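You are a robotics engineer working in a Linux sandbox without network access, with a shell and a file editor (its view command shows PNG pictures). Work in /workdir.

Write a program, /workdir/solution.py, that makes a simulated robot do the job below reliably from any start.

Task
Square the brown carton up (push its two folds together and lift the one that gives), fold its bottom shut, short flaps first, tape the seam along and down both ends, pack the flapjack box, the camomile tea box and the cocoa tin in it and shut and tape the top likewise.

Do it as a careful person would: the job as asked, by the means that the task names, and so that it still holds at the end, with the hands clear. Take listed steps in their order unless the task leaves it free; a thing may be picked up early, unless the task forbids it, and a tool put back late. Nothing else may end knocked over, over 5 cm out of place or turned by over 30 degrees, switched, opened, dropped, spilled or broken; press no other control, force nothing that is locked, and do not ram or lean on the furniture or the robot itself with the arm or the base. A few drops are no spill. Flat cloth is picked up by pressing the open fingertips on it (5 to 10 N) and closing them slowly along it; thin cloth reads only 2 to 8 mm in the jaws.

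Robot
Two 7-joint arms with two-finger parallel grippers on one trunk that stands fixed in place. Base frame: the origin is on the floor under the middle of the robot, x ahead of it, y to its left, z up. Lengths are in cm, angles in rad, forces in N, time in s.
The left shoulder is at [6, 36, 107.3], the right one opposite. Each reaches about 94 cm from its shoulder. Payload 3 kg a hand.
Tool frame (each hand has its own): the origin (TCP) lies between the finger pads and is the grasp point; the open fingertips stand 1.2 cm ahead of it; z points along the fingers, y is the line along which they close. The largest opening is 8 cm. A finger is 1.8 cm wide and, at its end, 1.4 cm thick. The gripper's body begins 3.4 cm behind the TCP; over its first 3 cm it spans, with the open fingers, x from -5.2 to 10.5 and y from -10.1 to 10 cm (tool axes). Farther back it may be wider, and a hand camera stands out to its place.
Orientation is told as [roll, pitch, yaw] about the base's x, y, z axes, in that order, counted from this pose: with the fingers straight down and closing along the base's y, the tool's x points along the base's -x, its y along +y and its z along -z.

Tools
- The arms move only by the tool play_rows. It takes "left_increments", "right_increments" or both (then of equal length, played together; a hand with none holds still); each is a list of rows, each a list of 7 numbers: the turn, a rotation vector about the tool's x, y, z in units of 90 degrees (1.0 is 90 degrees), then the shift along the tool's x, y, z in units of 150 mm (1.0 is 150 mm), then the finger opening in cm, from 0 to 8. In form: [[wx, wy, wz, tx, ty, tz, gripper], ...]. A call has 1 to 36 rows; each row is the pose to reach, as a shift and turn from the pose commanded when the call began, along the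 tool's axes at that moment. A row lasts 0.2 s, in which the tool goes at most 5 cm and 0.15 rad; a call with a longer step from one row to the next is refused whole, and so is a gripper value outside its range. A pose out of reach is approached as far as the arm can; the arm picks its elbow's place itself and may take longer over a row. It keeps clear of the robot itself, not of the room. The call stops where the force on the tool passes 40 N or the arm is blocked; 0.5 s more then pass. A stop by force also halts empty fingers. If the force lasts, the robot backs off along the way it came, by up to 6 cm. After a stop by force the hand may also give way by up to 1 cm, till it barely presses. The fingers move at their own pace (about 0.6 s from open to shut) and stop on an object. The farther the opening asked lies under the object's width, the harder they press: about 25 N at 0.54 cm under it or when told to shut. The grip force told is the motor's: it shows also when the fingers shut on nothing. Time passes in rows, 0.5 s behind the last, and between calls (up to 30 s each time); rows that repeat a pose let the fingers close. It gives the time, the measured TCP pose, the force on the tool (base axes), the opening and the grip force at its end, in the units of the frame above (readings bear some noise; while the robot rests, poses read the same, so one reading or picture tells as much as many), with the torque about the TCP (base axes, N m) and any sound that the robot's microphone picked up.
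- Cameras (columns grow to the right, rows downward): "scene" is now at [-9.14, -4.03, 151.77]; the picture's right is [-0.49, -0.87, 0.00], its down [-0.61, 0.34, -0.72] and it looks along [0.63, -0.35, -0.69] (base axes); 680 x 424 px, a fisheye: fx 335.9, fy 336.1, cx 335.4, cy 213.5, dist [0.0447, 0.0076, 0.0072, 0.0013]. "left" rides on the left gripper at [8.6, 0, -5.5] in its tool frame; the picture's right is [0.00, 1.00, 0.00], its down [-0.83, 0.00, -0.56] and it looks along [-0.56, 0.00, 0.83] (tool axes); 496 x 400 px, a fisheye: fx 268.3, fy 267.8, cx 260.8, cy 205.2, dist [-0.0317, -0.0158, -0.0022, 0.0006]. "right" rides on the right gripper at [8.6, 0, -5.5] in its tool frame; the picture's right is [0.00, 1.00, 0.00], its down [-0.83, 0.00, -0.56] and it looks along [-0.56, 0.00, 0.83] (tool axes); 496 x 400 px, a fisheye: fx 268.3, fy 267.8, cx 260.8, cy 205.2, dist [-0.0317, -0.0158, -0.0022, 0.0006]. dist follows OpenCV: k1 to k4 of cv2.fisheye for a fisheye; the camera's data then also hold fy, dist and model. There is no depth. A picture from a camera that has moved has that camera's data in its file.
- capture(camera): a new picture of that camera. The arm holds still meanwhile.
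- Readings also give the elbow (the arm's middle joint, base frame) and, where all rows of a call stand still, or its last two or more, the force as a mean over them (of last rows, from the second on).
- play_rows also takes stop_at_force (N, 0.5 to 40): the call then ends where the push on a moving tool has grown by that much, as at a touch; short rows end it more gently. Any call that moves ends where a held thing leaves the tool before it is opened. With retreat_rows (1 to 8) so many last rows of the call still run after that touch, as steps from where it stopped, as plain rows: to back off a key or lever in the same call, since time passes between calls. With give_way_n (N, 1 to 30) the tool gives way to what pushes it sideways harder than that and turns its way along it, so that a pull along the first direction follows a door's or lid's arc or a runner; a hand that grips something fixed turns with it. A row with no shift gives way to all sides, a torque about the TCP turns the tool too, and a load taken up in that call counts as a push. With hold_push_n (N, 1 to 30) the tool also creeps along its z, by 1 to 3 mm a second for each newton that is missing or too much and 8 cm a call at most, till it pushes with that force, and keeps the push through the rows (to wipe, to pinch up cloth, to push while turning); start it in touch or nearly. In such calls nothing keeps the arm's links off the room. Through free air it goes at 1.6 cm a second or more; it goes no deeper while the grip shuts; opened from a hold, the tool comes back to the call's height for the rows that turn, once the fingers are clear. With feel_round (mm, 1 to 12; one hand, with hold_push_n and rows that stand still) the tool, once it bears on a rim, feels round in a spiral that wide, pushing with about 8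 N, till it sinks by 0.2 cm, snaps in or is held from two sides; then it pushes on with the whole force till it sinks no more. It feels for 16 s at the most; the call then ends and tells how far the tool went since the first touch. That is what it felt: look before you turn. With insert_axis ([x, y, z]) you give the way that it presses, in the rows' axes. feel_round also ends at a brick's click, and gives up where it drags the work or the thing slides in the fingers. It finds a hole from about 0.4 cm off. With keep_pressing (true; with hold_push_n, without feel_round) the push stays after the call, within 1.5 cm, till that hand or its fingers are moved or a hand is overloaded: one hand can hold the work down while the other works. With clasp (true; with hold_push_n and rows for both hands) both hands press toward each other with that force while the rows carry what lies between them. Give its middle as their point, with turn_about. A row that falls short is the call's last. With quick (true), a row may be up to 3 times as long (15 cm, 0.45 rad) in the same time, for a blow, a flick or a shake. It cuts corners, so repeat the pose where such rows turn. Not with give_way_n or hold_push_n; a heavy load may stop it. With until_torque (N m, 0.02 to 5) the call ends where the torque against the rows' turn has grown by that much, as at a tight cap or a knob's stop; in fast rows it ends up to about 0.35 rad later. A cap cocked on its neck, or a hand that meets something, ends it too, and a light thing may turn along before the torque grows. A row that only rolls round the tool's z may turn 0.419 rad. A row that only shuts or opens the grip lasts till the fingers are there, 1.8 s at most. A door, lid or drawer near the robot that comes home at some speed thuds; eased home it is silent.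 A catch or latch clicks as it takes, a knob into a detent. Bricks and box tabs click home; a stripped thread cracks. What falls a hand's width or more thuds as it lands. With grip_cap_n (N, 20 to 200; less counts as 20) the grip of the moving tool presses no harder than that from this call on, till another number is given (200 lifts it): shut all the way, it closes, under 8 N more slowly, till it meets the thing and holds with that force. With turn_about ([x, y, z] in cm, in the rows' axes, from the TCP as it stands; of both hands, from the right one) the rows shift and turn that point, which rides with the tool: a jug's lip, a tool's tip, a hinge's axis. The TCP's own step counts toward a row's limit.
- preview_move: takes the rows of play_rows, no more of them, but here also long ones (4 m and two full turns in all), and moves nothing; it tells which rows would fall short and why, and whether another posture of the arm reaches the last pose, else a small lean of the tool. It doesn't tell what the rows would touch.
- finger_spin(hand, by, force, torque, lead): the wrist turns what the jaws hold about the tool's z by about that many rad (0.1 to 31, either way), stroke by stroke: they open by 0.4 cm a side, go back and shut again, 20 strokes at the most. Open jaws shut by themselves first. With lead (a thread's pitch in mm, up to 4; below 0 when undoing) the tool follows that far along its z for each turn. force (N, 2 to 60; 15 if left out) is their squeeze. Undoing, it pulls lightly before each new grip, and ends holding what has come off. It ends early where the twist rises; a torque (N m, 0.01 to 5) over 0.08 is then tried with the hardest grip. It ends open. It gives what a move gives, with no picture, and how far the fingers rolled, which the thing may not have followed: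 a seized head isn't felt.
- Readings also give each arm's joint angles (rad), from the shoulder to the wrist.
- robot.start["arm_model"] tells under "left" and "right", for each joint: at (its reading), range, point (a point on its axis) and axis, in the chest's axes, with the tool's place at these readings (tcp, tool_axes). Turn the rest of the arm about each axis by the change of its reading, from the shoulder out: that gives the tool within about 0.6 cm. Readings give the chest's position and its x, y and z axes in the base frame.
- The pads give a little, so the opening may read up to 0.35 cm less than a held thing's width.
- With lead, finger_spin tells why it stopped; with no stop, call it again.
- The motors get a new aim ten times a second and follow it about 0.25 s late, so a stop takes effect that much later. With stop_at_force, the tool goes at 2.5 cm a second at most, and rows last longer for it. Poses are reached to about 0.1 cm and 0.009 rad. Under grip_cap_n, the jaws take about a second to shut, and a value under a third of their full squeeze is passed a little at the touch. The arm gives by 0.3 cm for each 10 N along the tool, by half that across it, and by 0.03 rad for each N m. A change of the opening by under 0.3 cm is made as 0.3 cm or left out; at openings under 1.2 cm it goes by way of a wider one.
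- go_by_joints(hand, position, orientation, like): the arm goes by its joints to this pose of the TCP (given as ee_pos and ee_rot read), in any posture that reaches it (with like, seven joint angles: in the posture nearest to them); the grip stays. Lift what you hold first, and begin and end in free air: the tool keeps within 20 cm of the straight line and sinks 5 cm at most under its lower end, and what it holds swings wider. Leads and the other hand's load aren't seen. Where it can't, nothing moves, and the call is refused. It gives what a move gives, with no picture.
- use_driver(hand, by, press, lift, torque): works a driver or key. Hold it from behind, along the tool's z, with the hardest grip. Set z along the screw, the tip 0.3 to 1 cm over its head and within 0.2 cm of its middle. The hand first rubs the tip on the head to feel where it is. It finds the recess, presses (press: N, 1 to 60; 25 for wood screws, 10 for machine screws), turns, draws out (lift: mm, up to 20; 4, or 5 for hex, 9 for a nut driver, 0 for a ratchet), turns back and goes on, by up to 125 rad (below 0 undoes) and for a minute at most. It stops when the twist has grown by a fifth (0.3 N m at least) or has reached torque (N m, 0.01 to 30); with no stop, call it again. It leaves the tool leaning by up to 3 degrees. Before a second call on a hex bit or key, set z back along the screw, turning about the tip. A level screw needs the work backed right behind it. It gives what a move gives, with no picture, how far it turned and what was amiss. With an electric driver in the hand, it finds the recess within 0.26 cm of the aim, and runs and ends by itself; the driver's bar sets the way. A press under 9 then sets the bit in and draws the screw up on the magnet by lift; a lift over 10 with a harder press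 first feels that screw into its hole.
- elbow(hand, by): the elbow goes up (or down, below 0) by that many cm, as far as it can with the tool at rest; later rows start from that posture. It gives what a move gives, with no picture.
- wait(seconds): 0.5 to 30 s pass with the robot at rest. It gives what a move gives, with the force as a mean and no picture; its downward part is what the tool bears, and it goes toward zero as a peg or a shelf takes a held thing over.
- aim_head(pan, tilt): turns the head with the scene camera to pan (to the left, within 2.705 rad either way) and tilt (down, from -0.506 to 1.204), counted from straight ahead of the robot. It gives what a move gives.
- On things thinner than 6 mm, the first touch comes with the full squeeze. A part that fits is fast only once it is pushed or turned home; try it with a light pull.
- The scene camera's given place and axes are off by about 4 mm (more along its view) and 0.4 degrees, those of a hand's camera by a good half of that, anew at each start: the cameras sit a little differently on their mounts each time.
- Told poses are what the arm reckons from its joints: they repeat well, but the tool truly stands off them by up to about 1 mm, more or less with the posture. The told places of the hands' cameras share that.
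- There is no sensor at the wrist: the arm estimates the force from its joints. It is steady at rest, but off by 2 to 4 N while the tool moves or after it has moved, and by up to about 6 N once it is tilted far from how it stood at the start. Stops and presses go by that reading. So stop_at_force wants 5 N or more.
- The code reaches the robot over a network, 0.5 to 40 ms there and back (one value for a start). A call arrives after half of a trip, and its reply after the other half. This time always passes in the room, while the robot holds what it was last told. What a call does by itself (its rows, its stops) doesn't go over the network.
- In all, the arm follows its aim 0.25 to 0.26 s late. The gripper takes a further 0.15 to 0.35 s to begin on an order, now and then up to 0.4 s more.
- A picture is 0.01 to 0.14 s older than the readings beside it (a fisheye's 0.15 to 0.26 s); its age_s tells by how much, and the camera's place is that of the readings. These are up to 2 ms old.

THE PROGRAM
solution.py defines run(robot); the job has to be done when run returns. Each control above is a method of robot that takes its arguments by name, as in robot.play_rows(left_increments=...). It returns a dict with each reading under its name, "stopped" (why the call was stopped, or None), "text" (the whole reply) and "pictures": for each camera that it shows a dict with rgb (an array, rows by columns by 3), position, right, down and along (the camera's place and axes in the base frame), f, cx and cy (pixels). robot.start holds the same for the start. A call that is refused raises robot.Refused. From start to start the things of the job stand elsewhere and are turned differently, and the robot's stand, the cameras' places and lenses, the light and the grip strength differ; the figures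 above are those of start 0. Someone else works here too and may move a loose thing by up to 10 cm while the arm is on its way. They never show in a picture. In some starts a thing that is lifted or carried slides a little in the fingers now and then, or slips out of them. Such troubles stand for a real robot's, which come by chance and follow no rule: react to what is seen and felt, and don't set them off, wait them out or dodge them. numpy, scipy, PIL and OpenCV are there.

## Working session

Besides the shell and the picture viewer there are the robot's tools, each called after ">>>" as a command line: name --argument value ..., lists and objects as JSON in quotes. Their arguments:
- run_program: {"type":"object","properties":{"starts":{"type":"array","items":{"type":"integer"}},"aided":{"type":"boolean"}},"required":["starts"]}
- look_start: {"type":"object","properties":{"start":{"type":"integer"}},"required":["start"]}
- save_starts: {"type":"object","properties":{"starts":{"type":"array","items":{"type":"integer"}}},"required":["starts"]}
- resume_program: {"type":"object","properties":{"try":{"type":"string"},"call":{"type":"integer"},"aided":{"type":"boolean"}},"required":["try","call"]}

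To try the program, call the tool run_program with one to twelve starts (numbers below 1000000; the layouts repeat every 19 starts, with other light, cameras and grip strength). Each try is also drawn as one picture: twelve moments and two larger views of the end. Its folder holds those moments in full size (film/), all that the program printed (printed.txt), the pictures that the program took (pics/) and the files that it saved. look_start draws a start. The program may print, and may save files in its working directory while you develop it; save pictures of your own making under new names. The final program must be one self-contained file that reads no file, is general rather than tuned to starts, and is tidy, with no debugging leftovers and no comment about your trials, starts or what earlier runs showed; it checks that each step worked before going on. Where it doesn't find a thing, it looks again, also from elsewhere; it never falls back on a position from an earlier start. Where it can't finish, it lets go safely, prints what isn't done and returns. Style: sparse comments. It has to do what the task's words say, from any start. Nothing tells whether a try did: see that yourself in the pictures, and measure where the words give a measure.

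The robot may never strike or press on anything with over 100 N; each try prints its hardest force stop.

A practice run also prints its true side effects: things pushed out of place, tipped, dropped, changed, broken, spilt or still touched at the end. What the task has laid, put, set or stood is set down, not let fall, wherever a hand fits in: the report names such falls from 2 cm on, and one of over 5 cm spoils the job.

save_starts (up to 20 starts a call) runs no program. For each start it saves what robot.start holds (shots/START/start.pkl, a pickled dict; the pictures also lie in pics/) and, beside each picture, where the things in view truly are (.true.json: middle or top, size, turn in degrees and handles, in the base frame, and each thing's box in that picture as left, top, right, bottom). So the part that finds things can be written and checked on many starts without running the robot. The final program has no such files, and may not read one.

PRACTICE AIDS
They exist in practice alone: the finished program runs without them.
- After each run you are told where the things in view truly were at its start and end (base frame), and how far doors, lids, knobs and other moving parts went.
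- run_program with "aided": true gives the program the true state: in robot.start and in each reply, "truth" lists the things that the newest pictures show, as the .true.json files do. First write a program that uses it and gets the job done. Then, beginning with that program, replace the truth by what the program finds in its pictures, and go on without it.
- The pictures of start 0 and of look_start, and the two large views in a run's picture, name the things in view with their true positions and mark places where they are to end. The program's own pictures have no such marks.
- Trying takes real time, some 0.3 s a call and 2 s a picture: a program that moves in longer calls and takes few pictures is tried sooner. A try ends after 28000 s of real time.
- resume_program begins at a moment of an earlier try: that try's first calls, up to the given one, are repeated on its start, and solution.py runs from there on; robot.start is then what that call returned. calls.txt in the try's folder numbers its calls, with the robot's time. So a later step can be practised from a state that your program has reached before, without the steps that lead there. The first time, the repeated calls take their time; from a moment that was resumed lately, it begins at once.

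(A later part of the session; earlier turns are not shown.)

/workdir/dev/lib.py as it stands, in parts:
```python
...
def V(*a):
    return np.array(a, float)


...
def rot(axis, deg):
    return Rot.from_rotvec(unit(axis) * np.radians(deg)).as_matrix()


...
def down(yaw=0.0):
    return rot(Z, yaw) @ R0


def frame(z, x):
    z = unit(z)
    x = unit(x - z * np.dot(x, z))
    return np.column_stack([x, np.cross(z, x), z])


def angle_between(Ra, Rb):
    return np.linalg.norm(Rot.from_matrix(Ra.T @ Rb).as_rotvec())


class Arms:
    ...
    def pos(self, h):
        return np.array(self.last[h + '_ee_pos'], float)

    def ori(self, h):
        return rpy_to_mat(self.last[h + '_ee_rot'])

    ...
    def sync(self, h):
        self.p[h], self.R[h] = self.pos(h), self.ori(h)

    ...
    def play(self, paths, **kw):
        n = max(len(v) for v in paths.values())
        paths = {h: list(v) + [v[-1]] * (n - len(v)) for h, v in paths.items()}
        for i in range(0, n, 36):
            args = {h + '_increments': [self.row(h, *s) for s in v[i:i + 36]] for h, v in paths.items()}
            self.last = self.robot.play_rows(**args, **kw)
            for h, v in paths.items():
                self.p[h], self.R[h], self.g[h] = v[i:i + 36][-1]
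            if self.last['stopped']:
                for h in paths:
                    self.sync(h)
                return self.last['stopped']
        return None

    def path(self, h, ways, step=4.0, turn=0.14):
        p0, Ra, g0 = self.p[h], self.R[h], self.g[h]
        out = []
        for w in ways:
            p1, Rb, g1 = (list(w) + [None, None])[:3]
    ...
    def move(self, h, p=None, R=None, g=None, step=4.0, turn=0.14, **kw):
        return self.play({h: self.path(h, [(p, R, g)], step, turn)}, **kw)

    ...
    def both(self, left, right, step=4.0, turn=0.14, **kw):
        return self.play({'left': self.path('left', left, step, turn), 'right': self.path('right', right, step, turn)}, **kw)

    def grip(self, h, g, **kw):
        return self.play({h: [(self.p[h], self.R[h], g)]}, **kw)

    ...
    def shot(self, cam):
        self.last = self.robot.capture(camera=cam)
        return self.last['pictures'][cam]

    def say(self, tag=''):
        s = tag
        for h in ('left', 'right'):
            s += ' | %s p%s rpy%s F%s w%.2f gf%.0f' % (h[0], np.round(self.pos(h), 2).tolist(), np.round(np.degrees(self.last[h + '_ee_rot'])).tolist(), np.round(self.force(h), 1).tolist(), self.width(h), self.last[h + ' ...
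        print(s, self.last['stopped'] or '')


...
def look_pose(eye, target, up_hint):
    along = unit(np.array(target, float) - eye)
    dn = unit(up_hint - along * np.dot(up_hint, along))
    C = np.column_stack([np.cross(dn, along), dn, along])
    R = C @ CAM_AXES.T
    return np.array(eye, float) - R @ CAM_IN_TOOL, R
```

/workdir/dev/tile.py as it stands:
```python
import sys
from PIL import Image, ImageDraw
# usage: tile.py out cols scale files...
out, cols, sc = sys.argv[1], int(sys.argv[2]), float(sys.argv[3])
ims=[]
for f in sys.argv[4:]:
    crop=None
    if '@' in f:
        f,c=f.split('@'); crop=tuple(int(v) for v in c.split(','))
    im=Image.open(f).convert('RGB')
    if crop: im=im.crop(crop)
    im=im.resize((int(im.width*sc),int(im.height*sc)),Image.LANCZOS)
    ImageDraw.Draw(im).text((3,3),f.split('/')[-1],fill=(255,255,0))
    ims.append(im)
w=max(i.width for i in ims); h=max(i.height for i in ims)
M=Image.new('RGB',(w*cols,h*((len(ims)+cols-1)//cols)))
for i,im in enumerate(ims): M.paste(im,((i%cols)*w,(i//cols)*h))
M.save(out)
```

View /tmp/a.png

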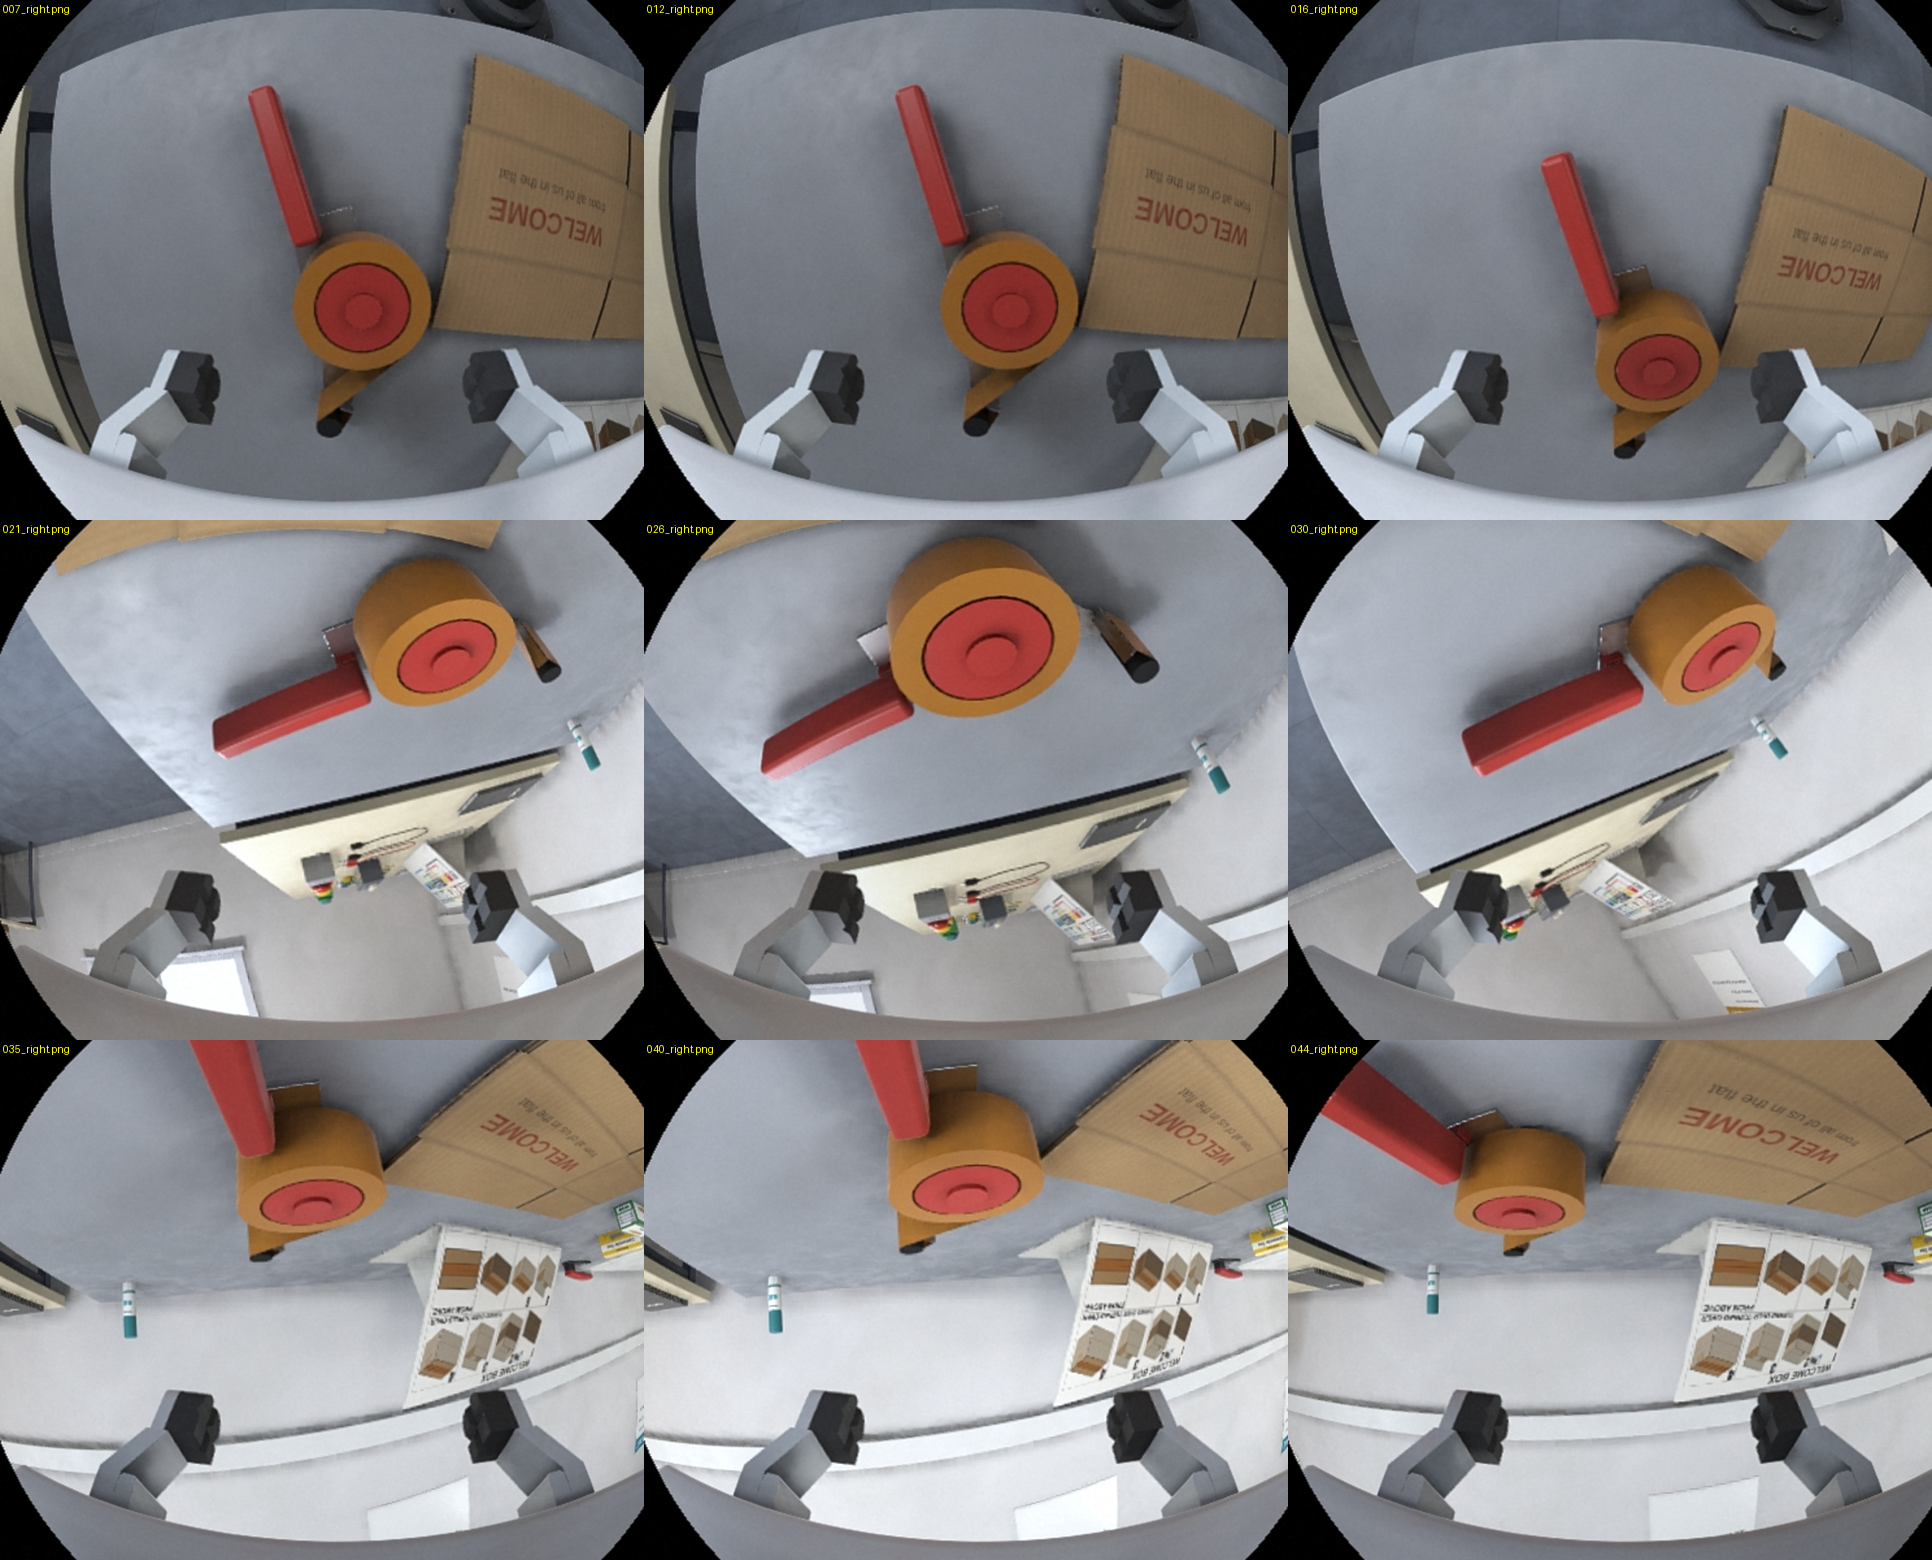

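```bash
cd /workdir; python3 - <<'EOF'
import re
s=open('dev/lib.py').read()
s=s.replace("""            if self.last['stopped']:
                for h in paths:
                    self.sync(h)
                return self.last['stopped']
""","""            if self.last['stopped']:
                for h in paths:
                    self.sync(h)
                return self.last['stopped']
            for h in paths:
                if np.linalg.norm(self.pos(h) - self.p[h]) > 1.5 or angle_between(self.ori(h), self.R[h]) > 0.12:
                    print('SHORT', h, np.round(self.p[h], 1), np.round(self.pos(h), 1), round(np.degrees(angle_between(self.ori(h), self.R[h]))), [l for l in self.last['text'].split('\\n') if ':' not in l[:32]])
                    self.sync(h)
""")
open('dev/lib.py','w').write(s)
EOF
cat > dev/e1.py <<'EOF'
def run(robot):
    A = Arms(robot)
    robot.aim_head(pan=0.0, tilt=0.75)
    A.both([(V(50, 30, 108),)], [(V(50,-8,105),)])
    c = V(50,-8,110)
    # look along -y at right hand
    p, R = look_pose(V(50,17,107), c, Z)
    A.move('left', p, R); A.say('a'); A.shot('left')
    A.move('right', None, down(90)); A.say('b'); A.shot('left')
    A.move('right', None, down(90), 0.0); A.say('b'); A.shot('left')
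    A.move('right', None, down(45), 4.0); A.say('b'); A.shot('left')
    A.move('right', V(50,-6,107), frame(Y, -X), 8.0); A.say('c'); A.shot('left')
    A.move('right', None, down(0)); 
    A.move('right', None, down(-90)); A.say('b'); A.shot('left')
    A.shot('scene')
    print(robot.preview_move(right_increments=[[0,0,0,-4,0,0,8]])['text'])
    A.move('right', V(100,-8,105))
    print(A.last['text'])
    A.move('right', V(50,-8,105))
    print(A.last['text'])
EOF
cat dev/lib.py dev/e1.py > solution.py
```

```text
(no output)
```

>>> run_program --starts '[0]'

```text
start 0: the program ran to its end; ended at 31 s after 19 calls; force stops 0; side effects: none; picture: runs/004_start0/film.png
truly, at the start (base frame, cm): brown carton middle [73.9, -19.0, 74.2], turned -99.0 degrees; flapjack box middle [78.9, 4.9, 76.1], turned 88.0 degrees; brown carton inside top [69.0, -18.3, 81.8], turned -99.0 degrees; camomile tea box middle [89.8, 18.7, 76.4], turned 162.0 degrees; cocoa tin middle [64.2, 3.4, 76.8], turned -133.0 degrees; brown carton back bottom flap middle [62.4, -32.4, 75.1], turned to 0.0 degrees (shut 90.0, open 0.0); brown carton front bottom flap middle [64.6, -17.6, 74.2], turned to 0.0 degrees (shut 90.0, open 0.0); brown carton left bottom flap middle [65.5, -14.2, 74.8], turned to 0.0 degrees (shut 90.0, open 0.0); brown carton back wall middle [71.6, -33.8, 75.1], turned to 178.0 degrees (shut 90.0, open 0.0); brown carton left wall middle [74.4, -15.5, 74.8], turned to 2.0 degrees (shut 90.0, open 0.0)
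truly, at the end (base frame, cm): brown carton middle [73.9, -19.0, 74.2], turned -99.0 degrees; flapjack box middle [78.9, 4.9, 76.1], turned 88.0 degrees; brown carton inside top [69.0, -18.3, 81.8], turned -99.0 degrees; camomile tea box middle [89.8, 18.7, 76.4], turned 162.0 degrees; cocoa tin middle [64.2, 3.4, 76.8], turned -133.0 degrees; brown carton left bottom flap middle [65.5, -14.2, 74.8], turned to 0.0 degrees (shut 90.0, open 0.0); brown carton front bottom flap middle [64.6, -17.6, 74.2], turned to 0.0 degrees (shut 90.0, open 0.0); brown carton left wall middle [74.4, -15.5, 74.8], turned to 2.0 degrees (shut 90.0, open 0.0); brown carton back bottom flap middle [62.4, -32.4, 75.1], turned to 0.0 degrees (shut 90.0, open 0.0)
truly, parts that move: brown carton back bottom flap turns from 90 (shut) to 0 (open) degrees: 0 at the start, 0 to 0 on the way, 0 at the end; brown carton front bottom flap turns from 90 (shut) to 0 (open) degrees: 0 at the start, 0 to 0 on the way, 0 at the end; brown carton left bottom flap turns from 90 (shut) to 0 (open) degrees: 0 at the start, 0 to 0 on the way, 0 at the end; brown carton back wall turns from 90 (shut) to 0 (open) degrees: 178 at the start, 178 to 178 on the way, 178 at the end; brown carton left wall turns from 90 (shut) to 0 (open) degrees: 2 at the start, 2 to 2 on the way, 2 at the end; brown carton left top flap turns from 90 (shut) to 0 (open) degrees: 0 at the start, 0 to 0 on the way, 0 at the end; brown carton front top flap turns from 90 (shut) to 0 (open) degrees: 0 at the start, 0 to 0 on the way, 0 at the end; brown carton back top flap turns from 90 (shut) to 0 (open) degrees: 0 at the start, 0 to 0 on the way, 0 at the end
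-0.5, 0.8] w0.00 gf19 
b | l p[49.92, 8.2, 112.04] rpy[-0.0, -62.0, -90.0] F[1.9, -0.2, -1.7] w8.00 gf0 | r p[49.98, -7.99, 104.97] rpy[-0.0, 0.0, 45.0] F[0.8, -0.6, 0.0] w4.00 gf0 
c | l p[49.91, 8.21, 112.05] rpy[-0.0, -63.0, -90.0] F[0.3, 0.1, -2.7] w8.00 gf0 | r p[49.97, -5.97, 106.97] rpy[90.0, 0.0, 0.0] F[-1.4, -0.1, -0.6] w8.00 gf0 
b | l p[49.95, 8.2, 112.04] rpy[-0.0, -62.0, -90.0] F[0.9, -0.9, -2.1] w8.00 gf0 | r p[49.99, -5.99, 107.08] rpy[-0.0, 0.0, -90.0] F[1.1, -0.3, 1.9] w8.00 gf0 
every row is in reach
SHORT right [100.  -8. 105.] [ 78.6  -7.2 105.8] 0 ['right hand out of reach, approached as far as the arm can: row 8 (row 8: joint 3 at its end (1 is at the shoulder); short by 2.1 cm and 0.0 rad)', "right joints allow a turn about the tool's z of: [0.175, -5.411]"]
clock: 27.6
left_ee_pos: [49.97, 8.22, 112.04]
left_ee_rot: [-0.004, -1.089, -1.566]
left_contact_force: [0.3, 0.2, -2.5]
left_torque: [-0.34, 0.29, 0.05]
left_width: 8.0
left_grip_force: 0.1
left_joint angles: [1.127, -0.304, -0.756, 2.398, 1.148, 0.885, -1.96]
left_elbow: [9.5, 41.8, 139.21]
right_ee_pos: [78.63, -7.23, 105.76]
right_ee_rot: [0.002, -0.002, -1.571]
right_contact_force: [-0.4, 0.3, 0.4]
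right_torque: [-0.07, -0.07, 0.03]
right_width: 8.0
right_grip_force: 0.1
right_joint angles: [-2.649, -1.045, 2.752, 0.501, 0.333, 1.625, 1.88]
right_elbow: [34.91, -23.98, 116.49]
right hand out of reach, approached as far as the arm can: row 8 (row 8: joint 3 at its end (1 is at the shoulder); short by 2.1 cm and 0.0 rad)
right joints allow a turn about the tool's z of: [0.175, -5.411]
chest position: [-0.02, -0.0, 107.3]
chest axes: [[1.0, 0.0, 0.0], [0.0, 1.0, 0.0], [0.0, 0.0, 1.0]]
head pan, tilt: [0.0, 0.75]
clock: 30.7
left_ee_pos: [49.96, 8.24, 112.05]
left_ee_rot: [-0.004, -1.089, -1.566]
left_contact_force: [1.1, 1.2, -1.8]
left_torque: [-0.3, 0.25, -0.13]
left_width: 8.0
left_grip_force: 0.0
left_joint angles: [1.126, -0.305, -0.756, 2.398, 1.148, 0.885, -1.96]
left_elbow: [9.5, 41.8, 139.21]
right_ee_pos: [50.01, -8.06, 105.13]
right_ee_rot: [0.0, -0.002, -1.566]
right_contact_force: [-0.6, 1.2, -0.7]
right_torque: [-0.28, 0.09, -0.06]
right_width: 8.0
right_grip_force: 0.1
right_joint angles: [-0.747, -0.199, 1.271, 2.185, 0.22, 1.028, 1.969]
right_elbow: [8.5, -27.6, 138.8]
right joints allow a turn about the tool's z of: [0.524, -5.585]
chest position: [-0.02, -0.0, 107.3]
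chest axes: [[1.0, 0.0, 0.0], [0.0, 1.0, 0.0], [0.0, 0.0, 1.0]]
head pan, tilt: [0.0, 0.75]
```

```bash
cd /workdir; P=runs/004_start0/pics; python3 dev/tile.py /tmp/a.png 3 1.3 $(ls $P/*_left.png | grep -v 000); head -c 1500 runs/004_start0/printed.txt
```

```text
a | l p[49.95, 8.2, 112.04] rpy[-0.0, -62.0, -90.0] F[1.6, 0.1, -1.8] w8.00 gf0 | r p[50.01, -8.03, 105.08] rpy[0.0, 0.0, -0.0] F[-0.6, -0.7, 1.1] w8.00 gf0 
b | l p[49.92, 8.2, 112.04] rpy[-0.0, -62.0, -90.0] F[1.5, 0.2, -1.8] w8.00 gf0 | r p[49.98, -8.04, 105.07] rpy[0.0, 0.0, 90.0] F[0.5, -0.7, 0.9] w8.00 gf0 
b | l p[49.92, 8.2, 112.04] rpy[-0.0, -62.0, -90.0] F[1.6, 0.2, -1.8] w8.00 gf0 | r p[49.98, -8.04, 104.96] rpy[0.0, 0.0, 90.0] F[0.2, -0.5, 0.8] w0.00 gf19 
b | l p[49.92, 8.2, 112.04] rpy[-0.0, -62.0, -90.0] F[1.9, -0.2, -1.7] w8.00 gf0 | r p[49.98, -7.99, 104.97] rpy[-0.0, 0.0, 45.0] F[0.8, -0.6, 0.0] w4.00 gf0 
c | l p[49.91, 8.21, 112.05] rpy[-0.0, -63.0, -90.0] F[0.3, 0.1, -2.7] w8.00 gf0 | r p[49.97, -5.97, 106.97] rpy[90.0, 0.0, 0.0] F[-1.4, -0.1, -0.6] w8.00 gf0 
b | l p[49.95, 8.2, 112.04] rpy[-0.0, -62.0, -90.0] F[0.9, -0.9, -2.1] w8.00 gf0 | r p[49.99, -5.99, 107.08] rpy[-0.0, 0.0, -90.0] F[1.1, -0.3, 1.9] w8.00 gf0 
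every row is in reach
SHORT right [100.  -8. 105.] [ 78.6  -7.2 105.8] 0 ['right hand out of reach, approached as far as the arm can: row 8 (row 8: joint 3 at its end (1 is at the shoulder); short by 2.1 cm and 0.0 rad)', "right joints allow a turn about the tool's z of: [0.175, -5.411]"]
clock: 27.6
left_ee_pos: [49.97, 8.22, 112.04]
left_ee_rot: [-0.004, -1.089, -1.566]
left_contact_force: [0.3, 0.2, -2.5]
left_torque: [-0.34, 0.29, 0.05]
left_width: 8.0
left_grip_force: 0.1
left_joint angles: [1.127, -0.304, -0.756, 2.398, 1.148, 0.885, -1
```

View /tmp/a.png

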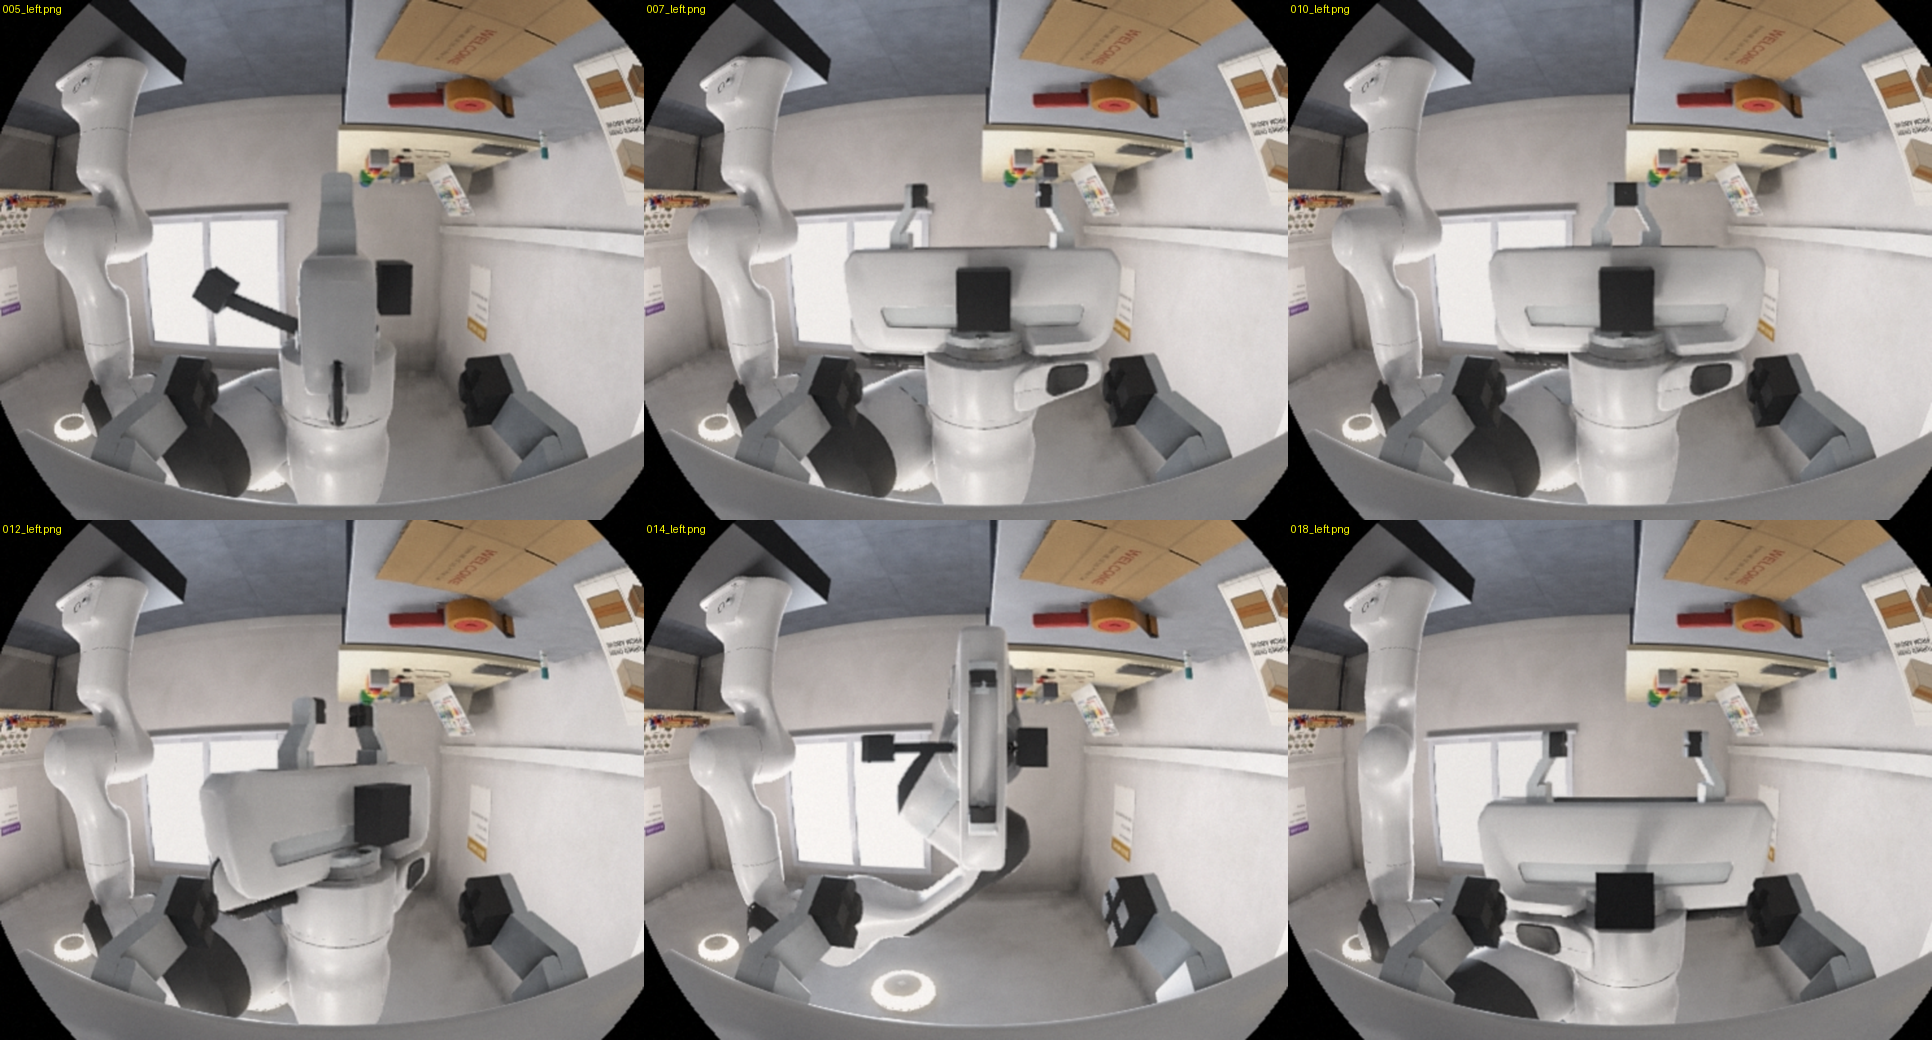

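```bash
cd /workdir; cat >> dev/lib.py <<'EOF'


def truth(A, robot=None):
    return {t['name'].replace('brown carton ', ''): t for t in A.last.get('truth', [])}
EOF
cat > dev/e1.py <<'EOF'
def run(robot):
    A = Arms(robot)
    robot.aim_head(pan=-0.3, tilt=0.7)
    A.both([(V(50, 30, 108),)], [(V(60,-55,100),)])
    A.shot('right')
    g = truth(A)['red tape gun']; print(g)
    yaw = g['yaw']; u = rot(Z, yaw) @ X
    h = np.array(g['handles'][0]) + u*2.0
    A.move('right', h+V(0,0,10), down(yaw), 6.0)
    A.last = robot.wait(seconds=1); A.say('above')
    A.shot('right')
    A.move('right', h+V(0,0,0), step=2)
    A.grip('right', 0.0); A.say('grip')
    A.shot('right')
    A.move('right', h+V(0,0,10), step=2)
    A.last = robot.wait(seconds=1); A.say('lifted'); print(A.last['right_torque'])
    A.shot('right'); print(truth(A).get('red tape gun'))
    A.move('right', V(50,-35,100), down(90), step=3)
    A.last = robot.wait(seconds=1); A.say('carried'); print(A.last['right_torque'])
    A.shot('right'); print(truth(A).get('red tape gun'))
    nose = V(50,-35,100)+V(0,21,0)
    for eye, tg, up in [(nose+V(0,16,2), nose, Z), (nose+V(0,5,15), nose, -Y), (nose+V(-10,12,4), nose, Z), (nose+V(10,12,4), nose, Z)]:
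        p, R = look_pose(eye, tg, up)
        A.move('left', p, R); A.say('look'); A.shot('left')
    A.shot('scene'); print(truth(A).get('red tape gun'))
EOF
cat dev/lib.py dev/e1.py > solution.py
```

```text
(no output)
```

>>> run_program --starts '[0]' --aided true

```text
start 0: the program ran to its end; ended at 30 s after 24 calls; force stops 0; side effects: welcome gun is still touched; picture: runs/005_start0/film.png
truly, at the start (base frame, cm): brown carton middle [73.9, -19.0, 74.2], turned -99.0 degrees; flapjack box middle [78.9, 4.9, 76.1], turned 88.0 degrees; brown carton inside top [69.0, -18.3, 81.8], turned -99.0 degrees; camomile tea box middle [89.8, 18.7, 76.4], turned 162.0 degrees; cocoa tin middle [64.2, 3.4, 76.8], turned -133.0 degrees; brown carton back bottom flap middle [62.4, -32.4, 75.1], turned to 0.0 degrees (shut 90.0, open 0.0); brown carton front bottom flap middle [64.6, -17.6, 74.2], turned to 0.0 degrees (shut 90.0, open 0.0); brown carton left bottom flap middle [65.5, -14.2, 74.8], turned to 0.0 degrees (shut 90.0, open 0.0); brown carton back wall middle [71.6, -33.8, 75.1], turned to 178.0 degrees (shut 90.0, open 0.0); brown carton left wall middle [74.4, -15.5, 74.8], turned to 2.0 degrees (shut 90.0, open 0.0)
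truly, at the end (base frame, cm): flapjack box middle [78.9, 4.9, 76.1], turned 88.0 degrees; brown carton inside top [67.4, -15.0, 81.8], turned -94.0 degrees; camomile tea box middle [89.8, 18.7, 76.4], turned 162.0 degrees; cocoa tin middle [64.2, 3.4, 76.8], turned -133.0 degrees; red tape gun middle [48.3, -29.6, 95.2], turned 90.0 degrees; brown carton back bottom flap middle [61.9, -29.6, 75.1], turned to 0.0 degrees (shut 90.0, open 0.0); brown carton right bottom flap middle [62.0, -33.1, 74.4], turned to -0.0 degrees (shut 90.0, open 0.0); brown carton left bottom flap middle [63.6, -11.2, 74.8], turned to 0.0 degrees (shut 90.0, open 0.0); brown carton back wall middle [71.2, -30.3, 75.1], turned to 178.0 degrees (shut 90.0, open 0.0); brown carton right wall middle [71.0, -33.8, 74.4], turned to 2.0 degrees (shut 90.0, open 0.0); brown carton front bottom flap middle [63.0, -14.6, 74.2], turned to 0.0 degrees (shut 90.0, open 0.0); brown carton left wall middle [72.6, -11.8, 74.8], turned to 2.0 degrees (shut 90.0, open 0.0); brown carton back top flap middle [80.6, -31.0, 75.1], turned to 0.1 degrees (shut 90.0, open 0.0); brown carton left top flap middle [81.6, -12.5, 74.8], turned to 0.0 degrees (shut 90.0, open 0.0); brown carton front top flap middle [81.7, -16.0, 74.2], turned to 0.0 degrees (shut 90.0, open 0.0)
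truly, parts that move: brown carton back bottom flap turns from 90 (shut) to 0 (open) degrees: 0 at the start, 0 to 0 on the way, 0 at the end; brown carton front bottom flap turns from 90 (shut) to 0 (open) degrees: 0 at the start, 0 to 0 on the way, 0 at the end; brown carton left bottom flap turns from 90 (shut) to 0 (open) degrees: 0 at the start, 0 to 0 on the way, 0 at the end; brown carton back wall turns from 90 (shut) to 0 (open) degrees: 178 at the start, 178 to 178 on the way, 178 at the end; brown carton left wall turns from 90 (shut) to 0 (open) degrees: 2 at the start, 2 to 2 on the way, 2 at the end; brown carton back top flap turns from 90 (shut) to 0 (open) degrees: 0 at the start, 0 to 0.1 on the way, 0.1 at the end; brown carton right bottom flap turns from 90 (shut) to 0 (open) degrees: -0 at the start, -0 to -0 on the way, -0 at the end; brown carton right wall turns from 90 (shut) to 0 (open) degrees: 2 at the start, 2 to 2 on the way, 2 at the end
{'name': 'red tape gun', 'centre': [76.4, -55.2, 76.9], 'size': [30.7, 12.5, 5.8], 'yaw': 17.0, 'tilt': 0, 'foot_top_z': [74.0, 79.8], 'handles': [[67.9, -59.5, 76.9]]}
above | l p[49.96, 29.98, 107.98] rpy[0.0, 0.0, -0.0] F[0.1, -0.9, -0.7] w8.00 gf0 | r p[69.82, -58.9, 86.89] rpy[-0.0, 0.0, 17.0] F[1.6, 0.6, 1.2] w6.00 gf0 
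grip | l p[49.96, 29.98, 107.98] rpy[0.0, 0.0, -0.0] F[0.2, -0.6, -0.9] w8.00 gf0 | r p[69.82, -58.92, 76.87] rpy[-0.0, 0.0, 17.0] F[-0.8, 0.0, 3.0] w2.21 gf25 
lifted | l p[50.0, 29.99, 107.99] rpy[0.0, 0.0, -0.0] F[-0.3, -0.3, -1.0] w8.00 gf0 | r p[69.84, -58.86, 86.96] rpy[-0.0, 0.0, 17.0] F[0.0, -0.3, -2.9] w2.19 gf25 
[-0.38, 0.23, -0.11]
{'name': 'red tape gun', 'centre': [75.5, -55.3, 83.5], 'size': [30.7, 12.5, 5.8], 'yaw': 17.0, 'tilt': 28, 'foot_top_z': [73.6, 93.3], 'handles': [[68.1, -59.4, 87.9]]}
carried | l p[50.0, 29.99, 107.98] rpy[0.0, 0.0, -0.0] F[-0.2, -0.2, -1.1] w8.00 gf0 | r p[50.04, -35.0, 99.96] rpy[0.0, 0.0, 90.0] F[-0.4, -0.8, -3.1] w2.19 gf25 
[-0.37, 0.06, 0.02]
{'name': 'red tape gun', 'centre': [48.3, -29.6, 95.1], 'size': [30.7, 12.5, 5.8], 'yaw': 90.0, 'tilt': 41, 'foot_top_z': [82.9, 107.4], 'handles': [[50.1, -36.6, 101.3]]}
look | l p[50.06, -7.73, 104.78] rpy[0.0, -49.0, -90.0] F[-1.9, -0.6, -2.0] w8.00 gf0 | r p[50.04, -35.0, 99.96] rpy[0.0, 0.0, 90.0] F[0.7, -1.9, -2.5] w2.19 gf25 
look | l p[50.02, -15.71, 107.36] rpy[-0.0, 16.0, -90.0] F[0.0, -1.7, -0.1] w8.00 gf0 | r p[50.02, -35.06, 99.96] rpy[0.0, 0.0, 90.0] F[1.5, -1.5, -2.0] w2.19 gf24 
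look | l p[46.49, -9.75, 105.54] rpy[0.0, -41.0, -50.0] F[1.4, 0.4, -0.8] w8.00 gf0 | r p[50.05, -35.0, 99.97] rpy[0.0, 0.0, 90.0] F[1.5, -1.2, -2.4] w2.19 gf25 
look | l p[53.53, -9.72, 105.57] rpy[0.0, -41.0, -130.0] F[1.3, -0.2, -1.3] w8.00 gf0 | r p[50.04, -35.0, 99.99] rpy[0.0, 0.0, 90.0] F[0.7, -0.4, -2.3] w2.21 gf25 
{'name': 'red tape gun', 'centre': [48.3, -29.6, 95.2], 'size': [30.7, 12.5, 5.8], 'yaw': 90.0, 'tilt': 41, 'foot_top_z': [82.9, 107.4], 'handles': [[50.1, -36.6, 101.3]]}
```

```bash
cd /workdir; P=runs/005_start0/pics; python3 dev/tile.py /tmp/a.png 3 1.3 $(ls $P/*_left.png | grep -v 000)  $(ls $P/*_right.png | sed -n '4p;6p')
```

```text
(no output)
```

View /tmp/a.png

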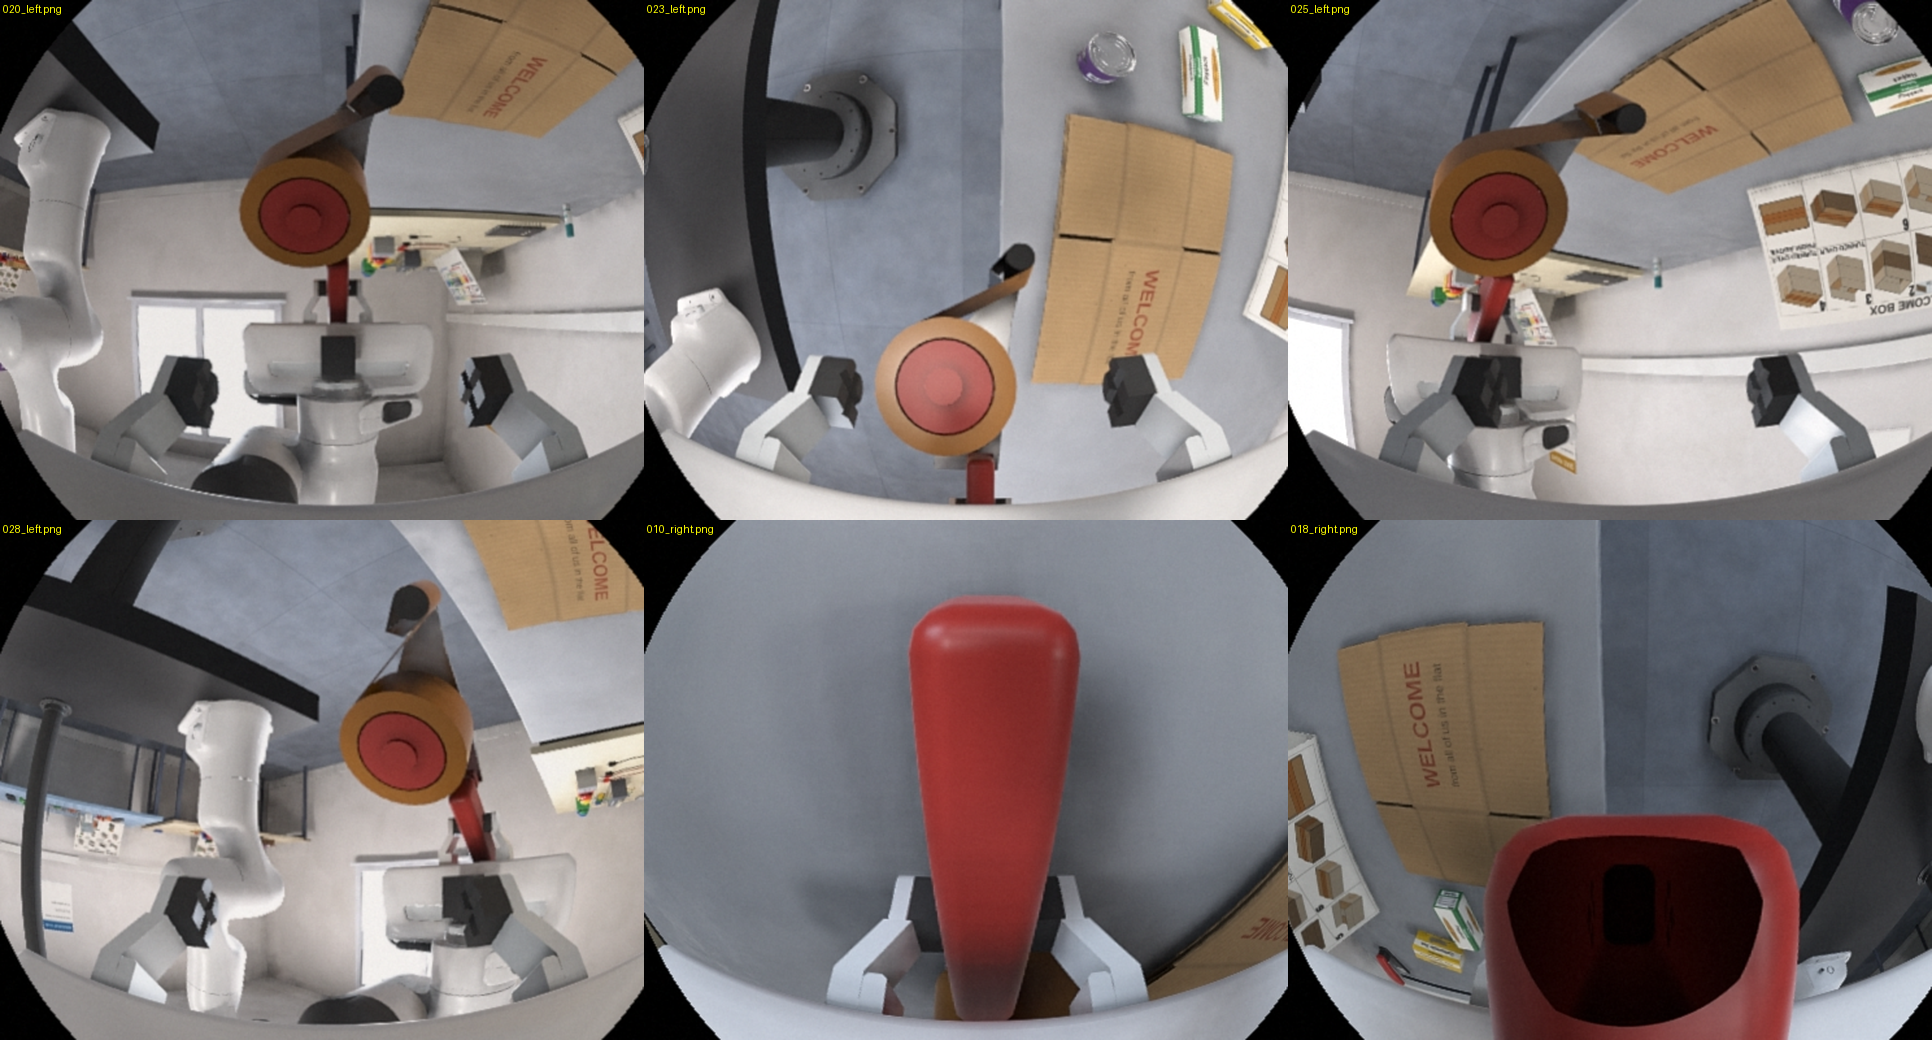

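```bash
cd /workdir; P=runs/005_start0/pics; python3 dev/tile.py /tmp/a.png 4 4.5 $P/020_left.png@220,35,320,135 $P/023_left.png@220,170,320,270 $P/025_left.png@195,50,295,150 $P/028_left.png@265,30,365,130 runs/003_start0/pics/026_right.png@315,45,415,145 runs/002_start0/pics/007_right.png@210,290,310,390 runs/003_start0/pics/021_right.png@360,50,460,150 runs/004_start0/pics/005_left.png@320,30,420,130
```

```text
(no output)
```

View /tmp/a.png

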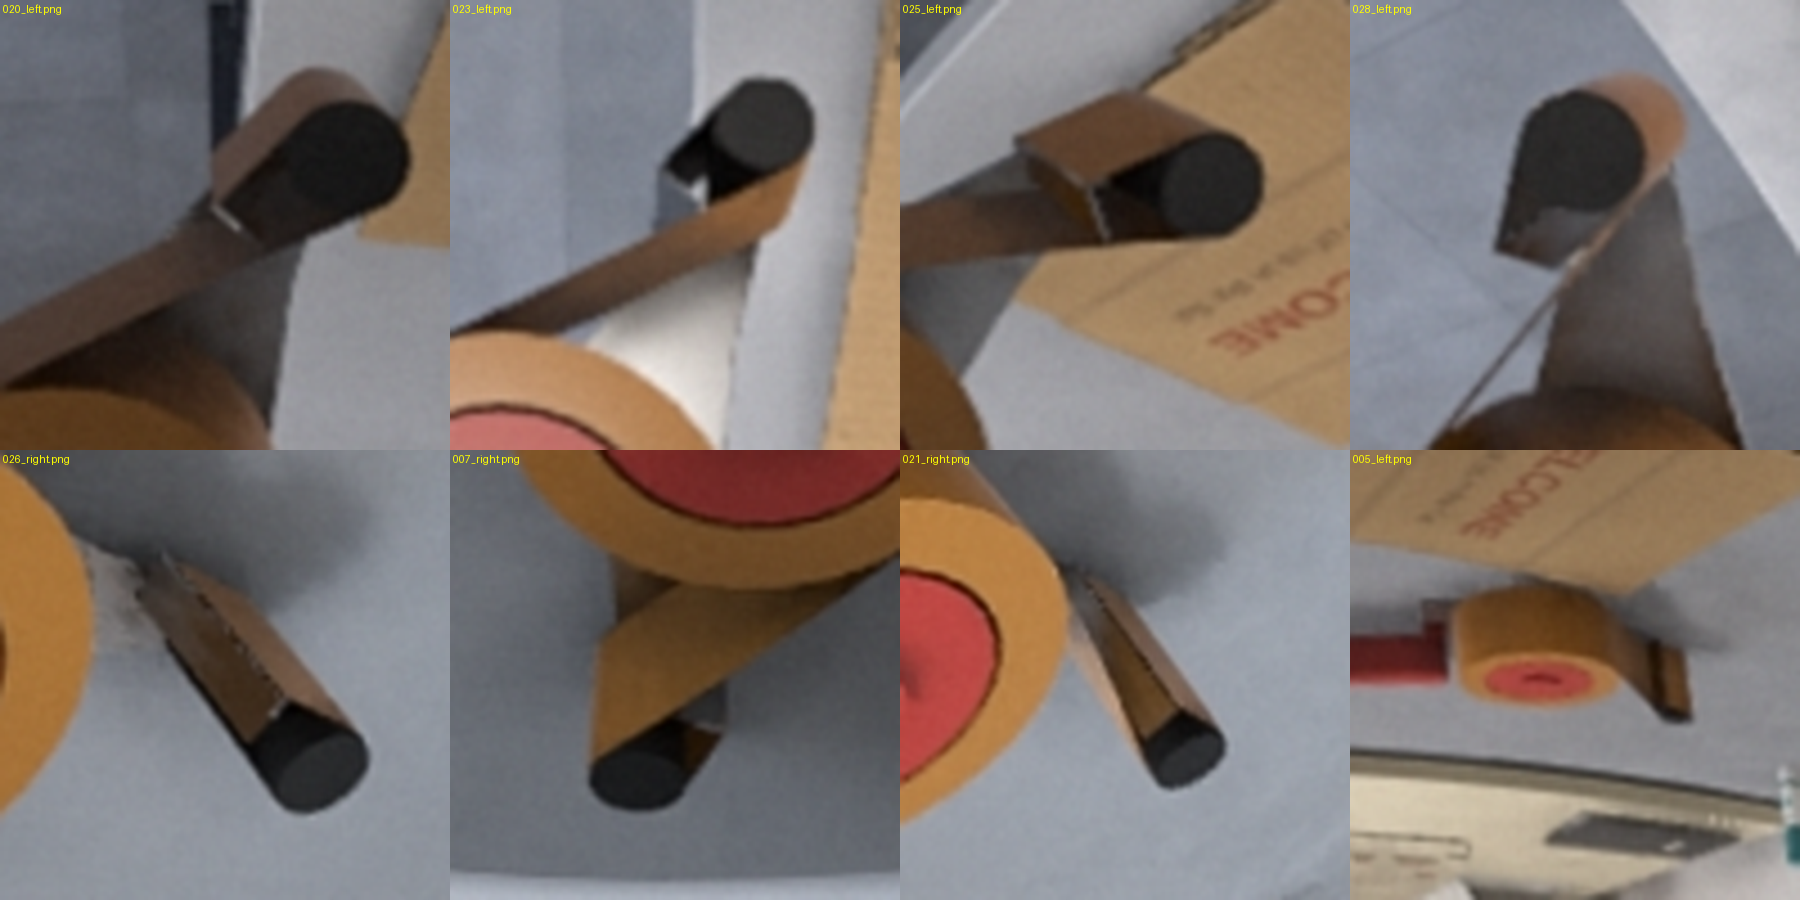

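```bash
cd /workdir; cat >> dev/lib.py <<'EOF'


def project(pic, P):
    d = np.asarray(P, float) - pic['position']
    x, y, z = d @ pic['right'], d @ pic['down'], d @ pic['along']
    r = np.hypot(x, y) + 1e-9
    t = np.arctan2(r, z)
    k = pic['dist']
    tc = np.minimum(t, 1.45)
    s = t * (1 + k[0] * tc ** 2 + k[1] * tc ** 4 + k[2] * tc ** 6 + k[3] * tc ** 8) / r
    return np.stack([pic['f'] * x * s + pic['cx'], pic['fy'] * y * s + pic['cy']], -1)


def rays(pic, uv):
    uv = np.asarray(uv, float)
    x, y = (uv[..., 0] - pic['cx']) / pic['f'], (uv[..., 1] - pic['cy']) / pic['fy']
    rd = np.hypot(x, y) + 1e-9
    k, t = pic['dist'], rd
    for _ in range(8):
        t = rd / (1 + k[0] * t ** 2 + k[1] * t ** 4 + k[2] * t ** 6 + k[3] * t ** 8)
    s = np.sin(t) / rd
    return (x * s)[..., None] * pic['right'] + (y * s)[..., None] * pic['down'] + np.cos(t)[..., None] * pic['along']


def on_plane(pic, uv, point, normal=Z):
    d = rays(pic, uv)
    t = np.dot(np.asarray(point, float) - pic['position'], normal) / (d @ normal)
    return pic['position'] + d * t[..., None]


def rectify(pic, origin, a, b, size_a, size_b, res):
    i, j = np.meshgrid(np.arange(0, size_a, res), np.arange(0, size_b, res))
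    uv = project(pic, origin + i[..., None] * a + j[..., None] * b).astype(np.float32)
    return cv2.remap(pic['rgb'], uv[..., 0], uv[..., 1], cv2.INTER_LINEAR)
EOF
cat > dev/off.py <<'EOF'
import json, sys, glob
sys.path.insert(0, '/workdir/dev')
from lib import *
from PIL import Image, ImageDraw
def load(f):
    f=f.replace('.png','')
    d=json.load(open(f+'.json'))
    for k in ('position','right','down','along','dist'): d[k]=np.array(d[k],float)
    d['rgb']=np.array(Image.open(f+'.png').convert('RGB'))
    return d
def grid(im, a0, b0, res, step=1, lab=2):
    im=Image.fromarray(im); D=ImageDraw.Draw(im,'RGBA')
    for k in range(int(np.ceil(a0)), int(a0+im.width*res)+1):
        if k%step==0:
            D.line([((k-a0)/res,0),((k-a0)/res,im.height)],fill=(0,255,255,110 if k%5==0 else 40))
            if k%lab==0: D.text(((k-a0)/res+2,0),str(k),fill=(255,255,0))
    for k in range(int(np.ceil(b0)), int(b0+im.height*res)+1):
        if k%step==0:
            D.line([(0,(k-b0)/res),(im.width,(k-b0)/res)],fill=(0,255,255,110 if k%5==0 else 40))
            if k%lab==0: D.text((0,(k-b0)/res+1),str(k),fill=(255,255,0))
    return np.array(im)
def save(im,f='/tmp/a.png'): Image.fromarray(im).save(f)
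EOF
cat > /tmp/t.py <<'EOF'
import sys; sys.path.insert(0,'/workdir/dev')
from off import *
c=V(76.4,-55.2,0); u=rot(Z,17)@X; v=rot(Z,17)@Y
out=[]
for f,z in [('runs/002_start0/pics/007_right',79.3),('runs/003_start0/pics/026_right',79.3),('runs/002_start0/pics/007_right',78.5),('runs/003_start0/pics/026_right',74.2)]:
    p=load(f)
    out.append(grid(rectify(p,c+z*Z-17*u-8*v,u,v,35,16,0.04),-17,-8,0.04))
save(np.vstack([np.hstack(out[:2]),np.hstack(out[2:])]))
EOF
python3 /tmp/t.py
```

```text
(no output)
```

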